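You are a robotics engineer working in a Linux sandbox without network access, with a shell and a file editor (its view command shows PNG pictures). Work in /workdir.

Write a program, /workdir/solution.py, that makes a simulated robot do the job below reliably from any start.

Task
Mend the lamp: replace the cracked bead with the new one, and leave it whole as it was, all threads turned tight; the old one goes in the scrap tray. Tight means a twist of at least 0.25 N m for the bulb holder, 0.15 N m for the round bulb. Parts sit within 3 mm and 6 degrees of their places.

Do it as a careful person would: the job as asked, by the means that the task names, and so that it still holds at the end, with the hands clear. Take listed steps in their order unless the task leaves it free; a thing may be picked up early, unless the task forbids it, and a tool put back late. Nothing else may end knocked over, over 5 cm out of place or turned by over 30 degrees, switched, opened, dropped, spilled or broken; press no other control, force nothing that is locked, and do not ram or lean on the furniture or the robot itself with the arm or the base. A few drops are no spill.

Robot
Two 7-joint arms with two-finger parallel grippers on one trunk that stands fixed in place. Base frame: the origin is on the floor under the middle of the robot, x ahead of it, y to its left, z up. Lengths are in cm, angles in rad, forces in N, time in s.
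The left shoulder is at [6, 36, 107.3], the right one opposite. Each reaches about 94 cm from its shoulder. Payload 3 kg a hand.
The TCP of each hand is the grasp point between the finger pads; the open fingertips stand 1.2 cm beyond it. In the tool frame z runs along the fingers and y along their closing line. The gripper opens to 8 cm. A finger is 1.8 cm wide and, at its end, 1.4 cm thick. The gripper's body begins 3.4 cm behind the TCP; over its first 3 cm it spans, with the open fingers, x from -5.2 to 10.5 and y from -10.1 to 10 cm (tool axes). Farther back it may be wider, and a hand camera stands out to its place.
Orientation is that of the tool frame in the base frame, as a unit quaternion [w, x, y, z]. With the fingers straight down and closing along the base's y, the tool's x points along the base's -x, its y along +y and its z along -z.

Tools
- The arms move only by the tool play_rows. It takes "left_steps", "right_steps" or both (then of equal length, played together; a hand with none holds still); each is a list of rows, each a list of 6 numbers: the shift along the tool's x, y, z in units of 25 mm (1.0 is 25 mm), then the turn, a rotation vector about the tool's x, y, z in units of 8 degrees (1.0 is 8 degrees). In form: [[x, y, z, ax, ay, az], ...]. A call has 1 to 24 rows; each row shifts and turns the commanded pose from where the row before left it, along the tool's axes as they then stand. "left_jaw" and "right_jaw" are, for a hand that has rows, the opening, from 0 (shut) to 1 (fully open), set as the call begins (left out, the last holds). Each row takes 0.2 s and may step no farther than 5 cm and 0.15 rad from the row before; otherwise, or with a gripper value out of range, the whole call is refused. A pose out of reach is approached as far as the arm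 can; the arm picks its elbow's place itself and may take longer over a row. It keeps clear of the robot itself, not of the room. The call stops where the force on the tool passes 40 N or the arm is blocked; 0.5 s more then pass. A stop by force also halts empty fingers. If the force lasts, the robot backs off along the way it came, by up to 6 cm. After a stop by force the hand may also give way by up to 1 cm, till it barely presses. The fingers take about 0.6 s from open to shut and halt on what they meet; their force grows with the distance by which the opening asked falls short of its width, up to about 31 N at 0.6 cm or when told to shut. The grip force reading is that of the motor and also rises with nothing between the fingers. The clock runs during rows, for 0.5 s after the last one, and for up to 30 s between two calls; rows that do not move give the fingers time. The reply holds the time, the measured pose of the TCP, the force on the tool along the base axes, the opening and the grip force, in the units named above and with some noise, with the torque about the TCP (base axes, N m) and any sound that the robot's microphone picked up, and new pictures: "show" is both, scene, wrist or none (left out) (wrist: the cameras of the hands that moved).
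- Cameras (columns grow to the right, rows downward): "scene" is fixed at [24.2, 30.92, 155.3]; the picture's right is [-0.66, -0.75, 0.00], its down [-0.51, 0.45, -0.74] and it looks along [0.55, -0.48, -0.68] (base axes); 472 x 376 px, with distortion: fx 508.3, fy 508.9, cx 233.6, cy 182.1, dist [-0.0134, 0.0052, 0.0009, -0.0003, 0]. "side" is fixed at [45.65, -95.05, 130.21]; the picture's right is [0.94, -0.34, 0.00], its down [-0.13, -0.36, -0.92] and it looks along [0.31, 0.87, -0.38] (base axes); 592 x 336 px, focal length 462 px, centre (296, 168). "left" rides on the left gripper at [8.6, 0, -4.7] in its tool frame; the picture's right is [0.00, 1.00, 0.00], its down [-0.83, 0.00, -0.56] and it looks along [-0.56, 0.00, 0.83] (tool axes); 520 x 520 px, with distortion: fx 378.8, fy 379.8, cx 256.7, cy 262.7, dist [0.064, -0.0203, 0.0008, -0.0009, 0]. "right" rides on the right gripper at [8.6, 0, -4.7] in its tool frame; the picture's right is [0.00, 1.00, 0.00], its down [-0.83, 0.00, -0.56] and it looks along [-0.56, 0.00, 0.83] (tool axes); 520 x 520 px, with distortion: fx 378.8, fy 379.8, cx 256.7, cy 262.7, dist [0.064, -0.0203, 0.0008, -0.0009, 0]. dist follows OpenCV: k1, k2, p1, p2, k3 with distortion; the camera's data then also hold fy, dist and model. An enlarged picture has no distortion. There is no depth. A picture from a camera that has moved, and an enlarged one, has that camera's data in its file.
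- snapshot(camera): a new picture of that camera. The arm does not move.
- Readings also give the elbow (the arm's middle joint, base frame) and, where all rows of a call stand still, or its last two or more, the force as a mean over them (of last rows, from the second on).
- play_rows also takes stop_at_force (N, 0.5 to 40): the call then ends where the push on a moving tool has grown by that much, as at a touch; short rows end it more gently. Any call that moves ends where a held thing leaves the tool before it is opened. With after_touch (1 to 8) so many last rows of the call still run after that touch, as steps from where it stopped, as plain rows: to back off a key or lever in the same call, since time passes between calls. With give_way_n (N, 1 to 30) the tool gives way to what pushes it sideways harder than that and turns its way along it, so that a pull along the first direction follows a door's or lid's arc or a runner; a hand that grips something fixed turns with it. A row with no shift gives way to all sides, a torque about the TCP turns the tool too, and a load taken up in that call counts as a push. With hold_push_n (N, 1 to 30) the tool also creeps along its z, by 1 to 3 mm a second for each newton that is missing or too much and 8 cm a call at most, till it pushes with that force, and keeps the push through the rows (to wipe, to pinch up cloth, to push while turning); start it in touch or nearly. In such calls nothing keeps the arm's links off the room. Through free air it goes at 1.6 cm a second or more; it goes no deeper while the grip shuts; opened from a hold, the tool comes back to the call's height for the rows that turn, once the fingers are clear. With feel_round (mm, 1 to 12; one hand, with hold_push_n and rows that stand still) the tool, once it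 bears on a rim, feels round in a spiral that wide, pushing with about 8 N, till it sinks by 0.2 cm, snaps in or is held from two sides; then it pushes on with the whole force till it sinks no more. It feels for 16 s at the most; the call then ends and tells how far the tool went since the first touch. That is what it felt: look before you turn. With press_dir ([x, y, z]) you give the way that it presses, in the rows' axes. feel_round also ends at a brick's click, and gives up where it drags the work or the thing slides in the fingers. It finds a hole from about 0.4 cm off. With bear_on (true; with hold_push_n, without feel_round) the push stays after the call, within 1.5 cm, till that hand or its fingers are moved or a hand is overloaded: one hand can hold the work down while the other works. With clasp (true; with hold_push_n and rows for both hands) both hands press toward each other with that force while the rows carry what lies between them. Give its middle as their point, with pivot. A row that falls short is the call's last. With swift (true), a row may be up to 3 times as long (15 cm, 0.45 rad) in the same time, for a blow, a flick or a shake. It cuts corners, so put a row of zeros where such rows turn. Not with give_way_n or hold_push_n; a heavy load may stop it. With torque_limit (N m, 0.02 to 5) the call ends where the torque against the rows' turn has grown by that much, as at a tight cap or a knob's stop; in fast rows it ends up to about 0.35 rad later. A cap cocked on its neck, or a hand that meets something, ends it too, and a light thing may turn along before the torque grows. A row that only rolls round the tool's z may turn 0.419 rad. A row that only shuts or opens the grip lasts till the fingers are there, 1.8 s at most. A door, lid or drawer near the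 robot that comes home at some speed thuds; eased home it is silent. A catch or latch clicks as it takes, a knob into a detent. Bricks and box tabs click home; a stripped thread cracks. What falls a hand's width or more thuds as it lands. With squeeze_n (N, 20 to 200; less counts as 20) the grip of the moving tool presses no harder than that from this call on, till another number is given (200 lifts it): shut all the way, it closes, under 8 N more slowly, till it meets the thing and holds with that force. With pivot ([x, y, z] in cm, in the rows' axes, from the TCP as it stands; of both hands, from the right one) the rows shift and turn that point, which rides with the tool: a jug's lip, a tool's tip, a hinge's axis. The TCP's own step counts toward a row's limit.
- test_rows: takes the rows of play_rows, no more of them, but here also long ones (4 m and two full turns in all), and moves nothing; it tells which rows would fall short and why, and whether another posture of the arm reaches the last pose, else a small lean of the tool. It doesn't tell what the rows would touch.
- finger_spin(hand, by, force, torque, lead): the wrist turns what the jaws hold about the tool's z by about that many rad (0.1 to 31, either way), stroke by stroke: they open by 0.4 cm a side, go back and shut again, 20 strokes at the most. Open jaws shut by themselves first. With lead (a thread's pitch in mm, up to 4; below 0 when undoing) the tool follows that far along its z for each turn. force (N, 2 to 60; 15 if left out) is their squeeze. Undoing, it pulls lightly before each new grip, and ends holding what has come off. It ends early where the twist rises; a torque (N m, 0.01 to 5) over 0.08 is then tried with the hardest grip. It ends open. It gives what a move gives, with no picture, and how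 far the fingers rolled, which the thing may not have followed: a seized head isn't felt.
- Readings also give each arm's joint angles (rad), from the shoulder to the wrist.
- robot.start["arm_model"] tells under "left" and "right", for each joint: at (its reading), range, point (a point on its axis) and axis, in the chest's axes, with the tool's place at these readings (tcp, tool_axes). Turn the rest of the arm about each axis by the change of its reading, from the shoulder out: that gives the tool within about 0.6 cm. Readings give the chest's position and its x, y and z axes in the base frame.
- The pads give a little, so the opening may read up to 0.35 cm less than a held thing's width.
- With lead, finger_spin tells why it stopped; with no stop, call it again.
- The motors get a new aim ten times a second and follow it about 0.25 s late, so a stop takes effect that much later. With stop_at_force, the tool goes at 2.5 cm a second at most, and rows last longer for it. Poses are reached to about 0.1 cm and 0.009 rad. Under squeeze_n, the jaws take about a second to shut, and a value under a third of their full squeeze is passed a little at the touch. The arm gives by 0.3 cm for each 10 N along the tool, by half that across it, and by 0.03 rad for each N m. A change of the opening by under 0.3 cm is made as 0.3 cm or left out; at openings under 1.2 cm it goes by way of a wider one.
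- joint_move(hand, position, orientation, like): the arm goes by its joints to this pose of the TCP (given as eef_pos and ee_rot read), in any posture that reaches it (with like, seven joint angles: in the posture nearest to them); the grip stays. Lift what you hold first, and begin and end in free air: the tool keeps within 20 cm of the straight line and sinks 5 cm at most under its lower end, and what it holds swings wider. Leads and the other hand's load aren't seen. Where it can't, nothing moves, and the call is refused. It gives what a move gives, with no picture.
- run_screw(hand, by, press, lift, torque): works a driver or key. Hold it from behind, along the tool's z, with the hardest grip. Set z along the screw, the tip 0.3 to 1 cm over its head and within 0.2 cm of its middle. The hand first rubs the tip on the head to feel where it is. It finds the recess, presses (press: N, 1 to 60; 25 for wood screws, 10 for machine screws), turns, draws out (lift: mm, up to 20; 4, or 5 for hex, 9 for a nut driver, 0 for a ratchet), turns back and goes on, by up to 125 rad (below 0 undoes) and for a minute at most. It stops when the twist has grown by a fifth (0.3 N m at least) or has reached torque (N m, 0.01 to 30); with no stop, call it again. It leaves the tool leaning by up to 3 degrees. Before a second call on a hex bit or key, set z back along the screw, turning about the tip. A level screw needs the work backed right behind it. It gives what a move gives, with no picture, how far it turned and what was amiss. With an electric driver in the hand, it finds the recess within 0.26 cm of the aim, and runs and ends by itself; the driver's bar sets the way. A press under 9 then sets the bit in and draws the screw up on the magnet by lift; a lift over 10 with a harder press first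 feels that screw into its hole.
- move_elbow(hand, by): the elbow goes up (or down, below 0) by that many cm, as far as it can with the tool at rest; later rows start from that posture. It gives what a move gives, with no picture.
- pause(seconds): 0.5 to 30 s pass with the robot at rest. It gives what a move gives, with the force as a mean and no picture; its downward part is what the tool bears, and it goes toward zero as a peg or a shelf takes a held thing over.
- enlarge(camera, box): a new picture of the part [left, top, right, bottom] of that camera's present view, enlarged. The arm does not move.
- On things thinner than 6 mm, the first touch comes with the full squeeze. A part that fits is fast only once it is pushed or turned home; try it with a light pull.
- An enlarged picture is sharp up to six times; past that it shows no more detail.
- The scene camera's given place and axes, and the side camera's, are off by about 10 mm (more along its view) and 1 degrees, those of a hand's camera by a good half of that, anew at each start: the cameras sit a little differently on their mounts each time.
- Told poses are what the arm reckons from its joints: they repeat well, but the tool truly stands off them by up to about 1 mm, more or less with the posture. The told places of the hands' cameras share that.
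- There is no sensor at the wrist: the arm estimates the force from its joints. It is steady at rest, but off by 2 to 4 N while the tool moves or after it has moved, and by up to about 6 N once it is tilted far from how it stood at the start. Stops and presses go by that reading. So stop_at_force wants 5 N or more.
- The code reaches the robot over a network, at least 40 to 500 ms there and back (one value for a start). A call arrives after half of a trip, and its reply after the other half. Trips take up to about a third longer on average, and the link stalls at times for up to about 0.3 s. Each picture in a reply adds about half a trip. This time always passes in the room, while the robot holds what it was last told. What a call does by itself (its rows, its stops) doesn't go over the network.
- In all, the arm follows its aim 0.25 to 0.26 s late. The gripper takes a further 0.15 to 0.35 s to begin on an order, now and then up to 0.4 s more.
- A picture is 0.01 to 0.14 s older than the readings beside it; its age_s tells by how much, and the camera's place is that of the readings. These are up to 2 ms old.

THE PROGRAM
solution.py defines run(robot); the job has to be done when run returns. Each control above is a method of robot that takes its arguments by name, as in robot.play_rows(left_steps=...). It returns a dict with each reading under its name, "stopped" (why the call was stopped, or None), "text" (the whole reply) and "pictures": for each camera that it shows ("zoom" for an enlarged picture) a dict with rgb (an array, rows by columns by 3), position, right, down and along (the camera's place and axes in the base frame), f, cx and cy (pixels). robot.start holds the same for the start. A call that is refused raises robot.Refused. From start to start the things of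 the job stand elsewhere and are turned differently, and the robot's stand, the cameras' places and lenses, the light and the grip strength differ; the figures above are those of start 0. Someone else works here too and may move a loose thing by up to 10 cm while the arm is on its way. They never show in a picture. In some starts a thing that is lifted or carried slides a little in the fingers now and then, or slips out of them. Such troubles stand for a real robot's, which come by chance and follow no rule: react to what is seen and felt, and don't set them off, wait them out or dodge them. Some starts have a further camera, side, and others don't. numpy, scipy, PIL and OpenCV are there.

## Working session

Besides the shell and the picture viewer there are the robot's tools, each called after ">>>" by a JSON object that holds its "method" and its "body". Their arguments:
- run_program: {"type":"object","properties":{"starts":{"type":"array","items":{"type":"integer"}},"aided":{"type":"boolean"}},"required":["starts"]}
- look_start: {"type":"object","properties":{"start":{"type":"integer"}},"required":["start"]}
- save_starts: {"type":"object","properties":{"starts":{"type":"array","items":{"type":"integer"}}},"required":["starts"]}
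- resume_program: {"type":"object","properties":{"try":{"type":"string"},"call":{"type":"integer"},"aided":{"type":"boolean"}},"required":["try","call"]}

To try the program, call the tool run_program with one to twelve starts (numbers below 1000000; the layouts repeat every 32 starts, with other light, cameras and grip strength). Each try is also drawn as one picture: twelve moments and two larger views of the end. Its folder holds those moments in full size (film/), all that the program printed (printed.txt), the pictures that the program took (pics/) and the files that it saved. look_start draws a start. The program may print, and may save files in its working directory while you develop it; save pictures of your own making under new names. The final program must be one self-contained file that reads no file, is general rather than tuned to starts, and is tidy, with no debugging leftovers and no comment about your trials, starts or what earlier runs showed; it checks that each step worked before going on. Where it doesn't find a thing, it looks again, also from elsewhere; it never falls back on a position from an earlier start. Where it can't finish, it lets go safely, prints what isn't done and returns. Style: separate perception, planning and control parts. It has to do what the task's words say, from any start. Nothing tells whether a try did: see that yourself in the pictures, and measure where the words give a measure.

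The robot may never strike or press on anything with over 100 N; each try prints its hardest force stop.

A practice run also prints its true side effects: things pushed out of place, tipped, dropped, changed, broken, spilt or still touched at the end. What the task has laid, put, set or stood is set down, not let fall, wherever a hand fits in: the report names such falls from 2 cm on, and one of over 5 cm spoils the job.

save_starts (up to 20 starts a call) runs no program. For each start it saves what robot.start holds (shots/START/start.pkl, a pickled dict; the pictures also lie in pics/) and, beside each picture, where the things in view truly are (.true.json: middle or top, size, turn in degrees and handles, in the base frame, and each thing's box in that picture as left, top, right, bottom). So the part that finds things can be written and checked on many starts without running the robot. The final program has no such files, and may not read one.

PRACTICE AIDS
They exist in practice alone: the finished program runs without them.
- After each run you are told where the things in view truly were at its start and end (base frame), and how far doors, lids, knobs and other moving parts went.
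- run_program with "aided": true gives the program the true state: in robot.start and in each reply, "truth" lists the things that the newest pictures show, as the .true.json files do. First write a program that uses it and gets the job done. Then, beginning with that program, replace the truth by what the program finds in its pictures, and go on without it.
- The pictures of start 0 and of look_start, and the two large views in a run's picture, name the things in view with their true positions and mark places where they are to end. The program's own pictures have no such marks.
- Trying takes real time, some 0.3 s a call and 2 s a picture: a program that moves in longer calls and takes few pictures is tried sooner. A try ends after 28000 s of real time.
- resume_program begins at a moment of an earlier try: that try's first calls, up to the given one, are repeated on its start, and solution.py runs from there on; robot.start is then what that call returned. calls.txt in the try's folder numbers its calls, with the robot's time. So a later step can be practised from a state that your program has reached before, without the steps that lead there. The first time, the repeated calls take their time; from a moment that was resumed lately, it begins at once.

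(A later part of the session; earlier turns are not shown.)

>>> {"method": "run_program", "body": {"starts": [3,4,7,8,16,20,22,24,25,26,27,31], "aided": true}}

```text
start 3: the program ran to its end; ended at 668 s after 374 calls; force stops 0; side effects: none; picture: runs/023_start3/film.png
truly, at the start (base frame, cm): marble lamp foot middle [76.7, -24.4, 80.5], turned -94.0 degrees; orange bead middle [76.5, -24.4, 77.9], turned -94.0 degrees; brass ring middle [76.5, -24.4, 80.1], turned -94.0 degrees; new bead middle [68.8, -11.5, 75.7], turned 173.0 degrees; brass ring middle [76.5, -24.4, 84.5], turned -94.0 degrees; black collar middle [76.5, -24.4, 85.6], turned -94.0 degrees; green enamel shade middle [76.5, -24.4, 89.1], turned -94.0 degrees; bulb holder middle [76.5, -24.4, 87.9], turned -94.0 degrees; round bulb middle [76.5, -24.4, 91.5], turned -94.0 degrees; cracked bead middle [76.5, -24.4, 82.3], turned -94.0 degrees; scrap top [86.2, -6.7, 74.4], turned -73.0 degrees; drying tea towel middle [73.9, 34.8, 118.6], its own corners [[74.4, 23.9, 106.8], [74.6, 45.9, 108.5], [73.3, 44.8, 107.4], [73.7, 22.9, 109.3]], 6% lying open; drying tea towel middle [82.0, 34.1, 95.2], its own corners [[83.3, 21.8, 85.4], [83.2, 44.2, 85.2], [81.4, 45.7, 84.1], [81.3, 23.3, 83.9]], 5% lying open
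truly, at the end (base frame, cm): marble lamp foot middle [78.1, -25.3, 80.5], turned -110.0 degrees; orange bead middle [77.9, -25.2, 77.9], turned -110.0 degrees; brass ring middle [78.0, -25.3, 80.1], turned -111.0 degrees; new bead middle [77.9, -25.1, 82.3], turned 130.0 degrees; brass ring middle [77.9, -25.2, 84.5], turned -106.0 degrees; black collar middle [77.9, -25.2, 85.6], turned -113.0 degrees; green enamel shade middle [77.9, -25.2, 89.1], turned -46.0 degrees; bulb holder middle [77.9, -25.2, 87.9], turned -40.0 degrees; round bulb middle [77.9, -25.2, 91.5], turned -40.0 degrees; cracked bead middle [85.8, -7.6, 76.1], turned -159.0 degrees; scrap top [86.2, -6.7, 74.4], turned -73.0 degrees; drying tea towel middle [73.9, 34.8, 118.6], its own corners [[74.4, 23.9, 106.8], [74.6, 45.9, 108.5], [73.3, 44.8, 107.4], [73.7, 22.9, 109.3]], 6% lying open
The lamp is mended and the cracked bead is in the tray.

start 4: the program ran to its end; ended at 665 s after 358 calls; force stops 0; side effects: none; picture: runs/023_start4/film.png
truly, at the start (base frame, cm): marble lamp foot middle [64.1, -18.6, 80.5], turned -104.0 degrees; orange bead middle [63.9, -18.5, 77.9], turned -104.0 degrees; brass ring middle [63.9, -18.5, 80.1], turned -104.0 degrees; new bead middle [83.8, -25.6, 75.7], turned 141.0 degrees; brass ring middle [63.9, -18.5, 84.5], turned -104.0 degrees; black collar middle [63.9, -18.5, 85.6], turned -104.0 degrees; green enamel shade middle [63.9, -18.5, 89.1], turned -104.0 degrees; bulb holder middle [63.9, -18.5, 87.9], turned -104.0 degrees; round bulb middle [63.9, -18.5, 91.5], turned -104.0 degrees; cracked bead middle [63.9, -18.5, 82.3], turned -104.0 degrees; scrap top [81.5, -14.3, 74.4], turned 76.0 degrees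; drying tea towel middle [63.9, 34.8, 118.6], its own corners [[64.4, 23.9, 106.8], [64.6, 45.9, 108.5], [63.3, 44.8, 107.4], [63.7, 22.9, 109.3]], 6% lying open; drying tea towel middle [72.0, 34.1, 95.2], its own corners [[73.3, 21.8, 85.4], [73.2, 44.2, 85.2], [71.4, 45.7, 84.1], [71.3, 23.3, 83.9]], 5% lying open
truly, at the end (base frame, cm): marble lamp foot middle [65.0, -19.9, 80.5], turned -91.0 degrees; orange bead middle [64.8, -20.0, 77.9], turned -91.0 degrees; brass ring middle [64.9, -20.0, 80.1], turned -91.0 degrees; new bead middle [64.8, -20.0, 82.3], turned 134.0 degrees; brass ring middle [64.8, -20.0, 84.5], turned -95.0 degrees; black collar middle [64.8, -20.0, 85.6], turned -94.0 degrees; green enamel shade middle [64.8, -19.9, 89.1], turned 147.0 degrees; bulb holder middle [64.8, -19.9, 87.9], turned 153.0 degrees; round bulb middle [64.8, -19.9, 91.5], turned 153.0 degrees; cracked bead middle [82.8, -13.5, 76.1], turned -43.0 degrees; scrap top [81.5, -14.3, 74.4], turned 76.0 degrees; drying tea towel middle [63.9, 34.8, 118.6], its own corners [[64.4, 23.9, 106.8], [64.6, 45.9, 108.5], [63.3, 44.8, 107.4], [63.7, 22.9, 109.3]], 6% lying open; drying tea towel middle [72.0, 34.1, 95.2], its own corners [[73.3, 21.8, 85.4], [73.2, 44.2, 85.2], [71.4, 45.7, 84.1], [71.3, 23.3, 83.9]], 5% lying open
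The lamp is mended and the cracked bead is in the tray.

start 7: the program ran to its end; ended at 699 s after 402 calls; force stops 0; side effects: none; picture: runs/023_start7/film.png
truly, at the start (base frame, cm): marble lamp foot middle [69.4, -11.3, 80.5], turned -57.0 degrees; orange bead middle [69.3, -11.4, 77.9], turned -57.0 degrees; brass ring middle [69.3, -11.4, 80.1], turned -57.0 degrees; new bead middle [82.5, -11.7, 75.7], turned -119.0 degrees; brass ring middle [69.3, -11.4, 84.5], turned -57.0 degrees; black collar middle [69.3, -11.4, 85.6], turned -57.0 degrees; green enamel shade middle [69.3, -11.4, 89.1], turned -57.0 degrees; bulb holder middle [69.3, -11.4, 87.9], turned -57.0 degrees; round bulb middle [69.3, -11.4, 91.5], turned -57.0 degrees; cracked bead middle [69.3, -11.4, 82.3], turned -57.0 degrees; scrap top [87.2, -0.6, 74.4], turned 44.0 degrees; drying tea towel middle [68.9, 44.8, 118.6], its own corners [[69.4, 33.9, 106.8], [69.6, 55.9, 108.5], [68.3, 54.8, 107.4], [68.7, 32.9, 109.3]], 6% lying open; drying tea towel middle [77.0, 44.1, 95.2], its own corners [[78.3, 31.8, 85.4], [78.2, 54.2, 85.2], [76.4, 55.7, 84.1], [76.3, 33.3, 83.9]], 5% lying open
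truly, at the end (base frame, cm): marble lamp foot middle [69.0, -11.8, 80.5], turned -60.0 degrees; orange bead middle [68.9, -11.9, 77.9], turned -60.0 degrees; brass ring middle [68.9, -11.9, 80.1], turned -60.0 degrees; new bead middle [68.9, -11.9, 82.3], turned -148.0 degrees; brass ring middle [68.9, -11.9, 84.5], turned -54.0 degrees; black collar middle [68.9, -11.9, 85.6], turned -57.0 degrees; green enamel shade middle [68.8, -11.8, 89.1], turned -165.0 degrees; bulb holder middle [68.9, -11.9, 87.9], turned -160.0 degrees; round bulb middle [68.9, -11.9, 91.5], turned -160.0 degrees; cracked bead middle [88.2, -0.3, 76.1], turned 162.0 degrees; scrap top [86.8, 0.0, 74.4], turned 44.0 degrees; drying tea towel middle [68.9, 44.8, 118.6], its own corners [[69.4, 33.9, 106.8], [69.6, 55.9, 108.5], [68.3, 54.8, 107.4], [68.7, 32.9, 109.3]], 6% lying open; drying tea towel middle [77.0, 44.1, 95.2], its own corners [[78.3, 31.8, 85.4], [78.2, 54.2, 85.2], [76.4, 55.7, 84.1], [76.3, 33.3, 83.9]], 5% lying open
The lamp is mended and the cracked bead is in the tray.

start 8: the program ran to its end; ended at 710 s after 405 calls; force stops 0; side effects: none; picture: runs/023_start8/film.png
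truly, at the start (base frame, cm): marble lamp foot middle [72.1, -12.8, 80.5], turned -98.0 degrees; orange bead middle [71.9, -12.8, 77.9], turned -98.0 degrees; brass ring middle [71.9, -12.8, 80.1], turned -98.0 degrees; new bead middle [76.2, 13.7, 75.7], turned -172.0 degrees; brass ring middle [71.9, -12.8, 84.5], turned -98.0 degrees; black collar middle [71.9, -12.8, 85.6], turned -98.0 degrees; green enamel shade middle [71.9, -12.8, 89.1], turned -98.0 degrees; bulb holder middle [71.9, -12.8, 87.9], turned -98.0 degrees; round bulb middle [71.9, -12.8, 91.5], turned -98.0 degrees; cracked bead middle [71.9, -12.8, 82.3], turned -98.0 degrees; scrap top [87.0, -3.3, 74.4], turned -116.0 degrees; drying tea towel middle [68.9, 49.8, 118.6], its own corners [[69.4, 38.9, 106.8], [69.6, 60.9, 108.5], [68.3, 59.8, 107.4], [68.7, 37.9, 109.3]], 6% lying open; silver valve middle [85.2, -39.7, 79.1], turned -90.0 degrees; silver valve middle [85.2, -46.3, 79.1], turned -90.0 degrees
truly, at the end (base frame, cm): marble lamp foot middle [74.1, -14.7, 80.5], turned -85.0 degrees; orange bead middle [73.9, -14.7, 77.9], turned -85.0 degrees; brass ring middle [73.9, -14.7, 80.1], turned -85.0 degrees; new bead middle [74.0, -14.7, 82.3], turned 165.0 degrees; brass ring middle [73.9, -14.7, 84.5], turned -84.0 degrees; black collar middle [73.9, -14.7, 85.6], turned -89.0 degrees; green enamel shade middle [73.9, -14.7, 89.1], turned 143.0 degrees; bulb holder middle [73.9, -14.7, 87.9], turned 147.0 degrees; round bulb middle [73.9, -14.7, 91.5], turned 148.0 degrees; cracked bead middle [87.5, -3.9, 76.1], turned -167.0 degrees; scrap top [87.0, -3.3, 74.4], turned -116.0 degrees; drying tea towel middle [68.9, 49.8, 118.6], its own corners [[69.4, 38.9, 106.8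], [69.6, 60.9, 108.5], [68.3, 59.8, 107.4], [68.7, 37.9, 109.3]], 6% lying open
The lamp is mended and the cracked bead is in the tray.

start 16: the program ran to its end; ended at 1001 s after 524 calls; force stops 0; side effects: none; picture: runs/023_start16/film.png
truly, at the start (base frame, cm): marble lamp foot middle [77.4, -5.3, 80.5], turned -88.0 degrees; orange bead middle [77.2, -5.3, 77.9], turned -88.0 degrees; brass ring middle [77.2, -5.3, 80.1], turned -88.0 degrees; new bead middle [75.6, 9.4, 75.7], turned 139.0 degrees; brass ring middle [77.2, -5.3, 84.5], turned -88.0 degrees; black collar middle [77.2, -5.3, 85.6], turned -88.0 degrees; green enamel shade middle [77.2, -5.3, 89.1], turned -88.0 degrees; bulb holder middle [77.2, -5.3, 87.9], turned -88.0 degrees; round bulb middle [77.2, -5.3, 91.5], turned -88.0 degrees; cracked bead middle [77.2, -5.3, 82.3], turned -88.0 degrees; scrap top [86.7, 9.4, 74.4], turned 7.0 degrees; drying tea towel middle [68.9, 49.8, 118.6], its own corners [[69.4, 38.9, 106.8], [69.6, 60.9, 108.5], [68.3, 59.8, 107.4], [68.7, 37.9, 109.3]], 6% lying open; drying tea towel middle [77.0, 49.1, 95.2], its own corners [[78.3, 36.8, 85.4], [78.2, 59.2, 85.2], [76.4, 60.7, 84.1], [76.3, 38.3, 83.9]], 5% lying open
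truly, at the end (base frame, cm): marble lamp foot middle [77.3, -4.8, 80.5], turned -82.0 degrees; orange bead middle [77.1, -4.8, 77.9], turned -82.0 degrees; brass ring middle [77.1, -4.8, 80.1], turned -82.0 degrees; new bead middle [77.0, -4.8, 82.3], turned -173.0 degrees; brass ring middle [77.1, -4.8, 84.5], turned -85.0 degrees; black collar middle [77.1, -4.8, 85.6], turned -85.0 degrees; green enamel shade middle [77.1, -4.8, 89.1], turned 158.0 degrees; bulb holder middle [77.1, -4.8, 87.9], turned 174.0 degrees; round bulb middle [77.1, -4.8, 91.5], turned 175.0 degrees; cracked bead middle [86.4, 10.7, 76.1], turned 10.0 degrees; scrap top [86.3, 9.8, 74.4], turned 8.0 degrees; drying tea towel middle [68.9, 49.8, 118.6], its own corners [[69.4, 38.9, 106.8], [69.6, 60.9, 108.5], [68.3, 59.8, 107.4], [68.7, 37.9, 109.3]], 6% lying open
The lamp is mended and the cracked bead is in the tray.

start 20: the program ran to its end; ended at 867 s after 503 calls; force stops 0; side effects: none; picture: runs/023_start20/film.png
truly, at the start (base frame, cm): marble lamp foot middle [67.2, -1.1, 80.5], turned -58.0 degrees; orange bead middle [67.0, -1.2, 77.9], turned -58.0 degrees; brass ring middle [67.0, -1.2, 80.1], turned -58.0 degrees; new bead middle [81.1, 14.7, 75.7], turned -180.0 degrees; brass ring middle [67.0, -1.2, 84.5], turned -58.0 degrees; black collar middle [67.0, -1.2, 85.6], turned -58.0 degrees; green enamel shade middle [67.0, -1.2, 89.1], turned -58.0 degrees; bulb holder middle [67.0, -1.2, 87.9], turned -58.0 degrees; round bulb middle [67.0, -1.2, 91.5], turned -58.0 degrees; cracked bead middle [67.0, -1.2, 82.3], turned -58.0 degrees; scrap top [83.2, 1.9, 74.4], turned -97.0 degrees; drying tea towel middle [63.9, 54.8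, 118.6], its own corners [[64.4, 43.9, 106.8], [64.6, 65.9, 108.5], [63.3, 64.8, 107.4], [63.7, 42.9, 109.3]], 6% lying open; drying tea towel middle [72.0, 54.1, 95.2], its own corners [[73.3, 41.8, 85.4], [73.2, 64.2, 85.2], [71.4, 65.7, 84.1], [71.3, 43.3, 83.9]], 5% lying open
truly, at the end (base frame, cm): marble lamp foot middle [66.3, 0.0, 80.5], turned -45.0 degrees; orange bead middle [66.1, -0.2, 77.9], turned -45.0 degrees; brass ring middle [66.1, -0.1, 80.1], turned -45.0 degrees; new bead middle [66.1, -0.1, 82.3], turned 135.0 degrees; brass ring middle [66.1, -0.1, 84.5], turned -45.0 degrees; black collar middle [66.1, -0.1, 85.6], turned -43.0 degrees; green enamel shade middle [66.1, -0.2, 89.1], turned -174.0 degrees; bulb holder middle [66.1, -0.2, 87.9], turned -162.0 degrees; round bulb middle [66.1, -0.2, 91.5], turned -162.0 degrees; cracked bead middle [82.7, 1.8, 76.1], turned 118.0 degrees; scrap top [83.2, 1.9, 74.4], turned -97.0 degrees; drying tea towel middle [63.9, 54.8, 118.6], its own corners [[64.4, 43.9, 106.8], [64.6, 65.9, 108.5], [63.3, 64.8, 107.4], [63.7, 42.9, 109.3]], 6% lying open; drying tea towel middle [72.0, 54.1, 95.2], its own corners [[73.3, 41.8, 85.4], [73.2, 64.2, 85.2], [71.4, 65.7, 84.1], [71.3, 43.3, 83.9]], 5% lying open
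The lamp is mended and the cracked bead is in the tray.

start 22: the program ran to its end; ended at 1068 s after 545 calls; force stops 0; side effects: none; picture: runs/023_start22/film.png
truly, at the start (base frame, cm): marble lamp foot middle [72.3, -4.3, 80.5], turned -87.0 degrees; orange bead middle [72.1, -4.4, 77.9], turned -87.0 degrees; brass ring middle [72.1, -4.4, 80.1], turned -87.0 degrees; new bead middle [67.0, 9.9, 75.7], turned 175.0 degrees; brass ring middle [72.1, -4.4, 84.5], turned -87.0 degrees; black collar middle [72.1, -4.4, 85.6], turned -87.0 degrees; green enamel shade middle [72.1, -4.4, 89.1], turned -87.0 degrees; bulb holder middle [72.1, -4.4, 87.9], turned -87.0 degrees; round bulb middle [72.1, -4.4, 91.5], turned -87.0 degrees; cracked bead middle [72.1, -4.4, 82.3], turned -87.0 degrees; scrap top [88.2, 0.6, 74.4], turned 15.0 degrees; drying tea towel middle [68.9, 49.8, 118.6], its own corners [[69.4, 38.9, 106.8], [69.6, 60.9, 108.5], [68.3, 59.8, 107.4], [68.7, 37.9, 109.3]], 6% lying open
truly, at the end (base frame, cm): marble lamp foot middle [72.5, -3.5, 80.5], turned -79.0 degrees; orange bead middle [72.3, -3.6, 77.9], turned -79.0 degrees; brass ring middle [72.3, -3.6, 80.1], turned -79.0 degrees; new bead middle [72.3, -3.6, 82.3], turned 164.0 degrees; brass ring middle [72.3, -3.6, 84.5], turned -82.0 degrees; black collar middle [72.2, -3.5, 85.6], turned -83.0 degrees; green enamel shade middle [72.3, -3.6, 89.1], turned 176.0 degrees; bulb holder middle [72.3, -3.6, 87.9], turned -167.0 degrees; round bulb middle [72.3, -3.6, 91.5], turned -167.0 degrees; cracked bead middle [89.6, 1.3, 76.1], turned 40.0 degrees; scrap top [88.0, 1.5, 74.4], turned 15.0 degrees; drying tea towel middle [68.9, 49.8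, 118.6], its own corners [[69.4, 38.9, 106.8], [69.6, 60.9, 108.5], [68.3, 59.8, 107.4], [68.7, 37.9, 109.3]], 6% lying open
The lamp is mended and the cracked bead is in the tray.

start 24: the program ran to its end; ended at 808 s after 414 calls; force stops 0; side effects: none; picture: runs/023_start24/film.png
truly, at the start (base frame, cm): marble lamp foot middle [67.3, -9.8, 80.5], turned -102.0 degrees; orange bead middle [67.1, -9.8, 77.9], turned -102.0 degrees; brass ring middle [67.1, -9.8, 80.1], turned -102.0 degrees; new bead middle [86.1, 5.0, 75.7], turned 174.0 degrees; brass ring middle [67.1, -9.8, 84.5], turned -102.0 degrees; black collar middle [67.1, -9.8, 85.6], turned -102.0 degrees; green enamel shade middle [67.1, -9.8, 89.1], turned -102.0 degrees; bulb holder middle [67.1, -9.8, 87.9], turned -102.0 degrees; round bulb middle [67.1, -9.8, 91.5], turned -102.0 degrees; cracked bead middle [67.1, -9.8, 82.3], turned -102.0 degrees; scrap top [69.4, 9.6, 74.4], turned 4.0 degrees; drying tea towel middle [63.9, 49.8, 118.6], its own corners [[64.4, 38.9, 106.8], [64.6, 60.9, 108.5], [63.3, 59.8, 107.4], [63.7, 37.9, 109.3]], 6% lying open; silver valve middle [80.2, -39.7, 79.1], turned -90.0 degrees; silver valve middle [80.2, -46.3, 79.1], turned -90.0 degrees
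truly, at the end (base frame, cm): marble lamp foot middle [68.5, -8.2, 80.5], turned -122.0 degrees; orange bead middle [68.3, -8.1, 77.9], turned -122.0 degrees; brass ring middle [68.3, -8.1, 80.1], turned -123.0 degrees; new bead middle [68.3, -8.2, 82.3], turned 139.0 degrees; brass ring middle [68.3, -8.1, 84.5], turned -111.0 degrees; black collar middle [68.3, -8.2, 85.6], turned -129.0 degrees; green enamel shade middle [68.3, -8.1, 89.1], turned 136.0 degrees; bulb holder middle [68.3, -8.1, 87.9], turned 139.0 degrees; round bulb middle [68.3, -8.1, 91.5], turned 139.0 degrees; cracked bead middle [70.4, 10.7, 76.1], turned -6.0 degrees; scrap top [69.4, 9.6, 74.4], turned 5.0 degrees; drying tea towel middle [63.9, 49.8, 118.6], its own corners [[64.4, 38.9, 106.8], [64.6, 60.9, 108.5], [63.3, 59.8, 107.4], [63.7, 37.9, 109.3]], 6% lying open; drying tea towel middle [72.0, 49.1, 95.2], its own corners [[73.3, 36.8, 85.4], [73.2, 59.2, 85.2], [71.4, 60.7, 84.1], [71.3, 38.3, 83.9]], 5% lying open
The lamp is mended and the cracked bead is in the tray.

start 25: the program ran to its end; ended at 867 s after 456 calls; force stops 0; side effects: none; picture: runs/023_start25/film.png
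truly, at the start (base frame, cm): marble lamp foot middle [62.8, 4.2, 80.5], turned -115.0 degrees; orange bead middle [62.7, 4.3, 77.9], turned -115.0 degrees; brass ring middle [62.7, 4.3, 80.1], turned -115.0 degrees; new bead middle [79.8, 12.2, 75.7], turned -67.0 degrees; brass ring middle [62.7, 4.3, 84.5], turned -115.0 degrees; black collar middle [62.7, 4.3, 85.6], turned -115.0 degrees; green enamel shade middle [62.7, 4.3, 89.1], turned -115.0 degrees; bulb holder middle [62.7, 4.3, 87.9], turned -115.0 degrees; round bulb middle [62.7, 4.3, 91.5], turned -115.0 degrees; cracked bead middle [62.7, 4.3, 82.3], turned -115.0 degrees; scrap top [86.3, -1.9, 74.4], turned -79.0 degrees; drying tea towel middle [63.9, 54.8, 118.6], its own corners [[64.4, 43.9, 106.8], [64.6, 65.9, 108.5], [63.3, 64.8, 107.4], [63.7, 42.9, 109.3]], 6% lying open; drying tea towel middle [72.0, 54.1, 95.2], its own corners [[73.3, 41.8, 85.4], [73.2, 64.2, 85.2], [71.4, 65.7, 84.1], [71.3, 43.3, 83.9]], 5% lying open; silver valve middle [80.2, -34.7, 79.1], turned -90.0 degrees
truly, at the end (base frame, cm): marble lamp foot middle [64.9, 3.7, 80.5], turned -100.0 degrees; orange bead middle [64.7, 3.7, 77.9], turned -100.0 degrees; brass ring middle [64.7, 3.7, 80.1], turned -100.0 degrees; new bead middle [64.6, 3.8, 82.3], turned -57.0 degrees; brass ring middle [64.7, 3.7, 84.5], turned -114.0 degrees; black collar middle [64.7, 3.7, 85.6], turned -114.0 degrees; green enamel shade middle [64.6, 3.7, 89.1], turned 137.0 degrees; bulb holder middle [64.7, 3.7, 87.9], turned 147.0 degrees; round bulb middle [64.7, 3.7, 91.5], turned 147.0 degrees; cracked bead middle [85.9, -2.2, 76.1], turned 160.0 degrees; scrap top [86.3, -1.9, 74.4], turned -79.0 degrees; drying tea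 towel middle [63.9, 54.8, 118.6], its own corners [[64.4, 43.9, 106.8], [64.6, 65.9, 108.5], [63.3, 64.8, 107.4], [63.7, 42.9, 109.3]], 6% lying open; drying tea towel middle [72.0, 54.1, 95.2], its own corners [[73.3, 41.8, 85.4], [73.2, 64.2, 85.2], [71.4, 65.7, 84.1], [71.3, 43.3, 83.9]], 5% lying open
The lamp is mended and the cracked bead is in the tray.

start 26: the program ran to its end; ended at 884 s after 547 calls; force stops 0; side effects: none; picture: runs/023_start26/film.png
truly, at the start (base frame, cm): marble lamp foot middle [67.8, -3.0, 80.5], turned -105.0 degrees; orange bead middle [67.6, -2.9, 77.9], turned -105.0 degrees; brass ring middle [67.6, -2.9, 80.1], turned -105.0 degrees; new bead middle [69.3, 14.8, 75.7], turned 113.0 degrees; brass ring middle [67.6, -2.9, 84.5], turned -105.0 degrees; black collar middle [67.6, -2.9, 85.6], turned -105.0 degrees; green enamel shade middle [67.6, -2.9, 89.1], turned -105.0 degrees; bulb holder middle [67.6, -2.9, 87.9], turned -105.0 degrees; round bulb middle [67.6, -2.9, 91.5], turned -105.0 degrees; cracked bead middle [67.6, -2.9, 82.3], turned -105.0 degrees; scrap top [83.3, 10.0, 74.4], turned -56.0 degrees; drying tea towel middle [63.9, 54.8, 118.6], its own corners [[64.4, 43.9, 106.8], [64.6, 65.9, 108.5], [63.3, 64.8, 107.4], [63.7, 42.9, 109.3]], 6% lying open; silver valve middle [80.2, -34.7, 79.1], turned -90.0 degrees
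truly, at the end (base frame, cm): marble lamp foot middle [68.9, -1.8, 80.5], turned -119.0 degrees; orange bead middle [68.7, -1.7, 77.9], turned -119.0 degrees; brass ring middle [68.7, -1.7, 80.1], turned -119.0 degrees; new bead middle [68.6, -1.7, 82.3], turned 174.0 degrees; brass ring middle [68.6, -1.7, 84.5], turned -136.0 degrees; black collar middle [68.6, -1.7, 85.6], turned -123.0 degrees; green enamel shade middle [68.7, -1.7, 89.1], turned 127.0 degrees; bulb holder middle [68.7, -1.7, 87.9], turned 144.0 degrees; round bulb middle [68.7, -1.7, 91.5], turned 144.0 degrees; cracked bead middle [84.1, 10.6, 76.1], turned 104.0 degrees; scrap top [83.3, 10.0, 74.4], turned -56.0 degrees; drying tea towel middle [63.9, 54.8, 118.6], its own corners [[64.4, 43.9, 106.8], [64.6, 65.9, 108.5], [63.3, 64.8, 107.4], [63.7, 42.9, 109.3]], 6% lying open; drying tea towel middle [72.0, 54.1, 95.2], its own corners [[73.3, 41.8, 85.4], [73.2, 64.2, 85.2], [71.4, 65.7, 84.1], [71.3, 43.3, 83.9]], 5% lying open
The lamp is mended and the cracked bead is in the tray.

start 27: the program ran to its end; ended at 360 s after 196 calls; force stops 0; side effects: none; picture: runs/023_start27/film.png
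truly, at the start (base frame, cm): marble lamp foot middle [69.6, 2.0, 80.5], turned -84.0 degrees; orange bead middle [69.4, 1.9, 77.9], turned -84.0 degrees; brass ring middle [69.4, 1.9, 80.1], turned -84.0 degrees; new bead middle [89.5, 11.1, 75.7], turned -5.0 degrees; brass ring middle [69.4, 1.9, 84.5], turned -84.0 degrees; black collar middle [69.4, 1.9, 85.6], turned -84.0 degrees; green enamel shade middle [69.4, 1.9, 89.1], turned -84.0 degrees; bulb holder middle [69.4, 1.9, 87.9], turned -84.0 degrees; round bulb middle [69.4, 1.9, 91.5], turned -84.0 degrees; cracked bead middle [69.4, 1.9, 82.3], turned -84.0 degrees; scrap top [85.6, 0.6, 74.4], turned -100.0 degrees; drying tea towel middle [68.9, 49.8, 118.6], its own corners [[69.4, 38.9, 106.8], [69.6, 60.9, 108.5], [68.3, 59.8, 107.4], [68.7, 37.9, 109.3]], 6% lying open; bulb stand middle [85.0, -18.0, 75.0], turned -90.0 degrees; drying tea towel middle [77.0, 49.1, 95.2], its own corners [[78.3, 36.8, 85.4], [78.2, 59.2, 85.2], [76.4, 60.7, 84.1], [76.3, 38.3, 83.9]], 5% lying open; silver valve middle [85.2, -39.7, 79.1], turned -90.0 degrees
truly, at the end (base frame, cm): marble lamp foot middle [69.7, 1.1, 80.5], turned -75.0 degrees; orange bead middle [69.5, 1.1, 77.9], turned -75.0 degrees; brass ring middle [69.5, 1.1, 80.1], turned -75.0 degrees; new bead middle [89.5, 11.1, 75.7], turned -5.0 degrees; brass ring middle [76.1, -25.9, 74.5], turned -124.0 degrees; black collar middle [70.1, -31.9, 74.6], turned -93.0 degrees; green enamel shade middle [70.1, -15.5, 76.9], turned -179.0 degrees; bulb holder middle [70.1, -15.5, 75.7], turned -159.0 degrees; round bulb middle [70.1, -15.5, 79.3], turned -159.0 degrees; cracked bead middle [83.9, -0.1, 76.1], turned -171.0 degrees; scrap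 top [85.2, 1.0, 74.4], turned -98.0 degrees; drying tea towel middle [68.9, 49.8, 118.6], its own corners [[69.4, 38.9, 106.8], [69.6, 60.9, 108.5], [68.3, 59.8, 107.4], [68.7, 37.9, 109.3]], 6% lying open
Not done, stopped at putting the new bead on: there is no room to take the new bead.

start 31: the program ran to its end; ended at 780 s after 409 calls; force stops 0; side effects: none; picture: runs/023_start31/film.png
truly, at the start (base frame, cm): marble lamp foot middle [69.0, 1.7, 80.5], turned -82.0 degrees; orange bead middle [68.8, 1.7, 77.9], turned -82.0 degrees; brass ring middle [68.8, 1.7, 80.1], turned -82.0 degrees; new bead middle [86.9, -2.7, 75.7], turned 156.0 degrees; brass ring middle [68.8, 1.7, 84.5], turned -82.0 degrees; black collar middle [68.8, 1.7, 85.6], turned -82.0 degrees; green enamel shade middle [68.8, 1.7, 89.1], turned -82.0 degrees; bulb holder middle [68.8, 1.7, 87.9], turned -82.0 degrees; round bulb middle [68.8, 1.7, 91.5], turned -82.0 degrees; cracked bead middle [68.8, 1.7, 82.3], turned -82.0 degrees; scrap top [89.9, 14.5, 74.4], turned -86.0 degrees; drying tea towel middle [68.9, 54.8, 118.6], its own corners [[69.4, 43.9, 106.8], [69.6, 65.9, 108.5], [68.3, 64.8, 107.4], [68.7, 42.9, 109.3]], 6% lying open; silver valve middle [85.2, -34.7, 79.1], turned -90.0 degrees; drying tea towel middle [77.0, 54.1, 95.2], its own corners [[78.3, 41.8, 85.4], [78.2, 64.2, 85.2], [76.4, 65.7, 84.1], [76.3, 43.3, 83.9]], 5% lying open; silver valve middle [85.2, -41.3, 79.1], turned -90.0 degrees
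truly, at the end (base frame, cm): marble lamp foot middle [68.8, 2.7, 80.5], turned -71.0 degrees; orange bead middle [68.7, 2.6, 77.9], turned -71.0 degrees; brass ring middle [68.7, 2.6, 80.1], turned -72.0 degrees; new bead middle [68.7, 2.7, 82.3], turned 107.0 degrees; brass ring middle [68.7, 2.6, 84.5], turned -31.0 degrees; black collar middle [68.7, 2.6, 85.6], turned -76.0 degrees; green enamel shade middle [68.7, 2.6, 89.1], turned 165.0 degrees; bulb holder middle [68.7, 2.6, 87.9], turned 171.0 degrees; round bulb middle [68.7, 2.6, 91.5], turned 171.0 degrees; cracked bead middle [91.5, 15.5, 76.1], turned 161.0 degrees; scrap top [90.0, 14.5, 74.4], turned -86.0 degrees; drying tea towel middle [68.9, 54.8, 118.6], its own corners [[69.4, 43.9, 106.8], [69.6, 65.9, 108.5], [68.3, 64.8, 107.4], [68.7, 42.9, 109.3]], 6% lying open
The lamp is mended and the cracked bead is in the tray.
```

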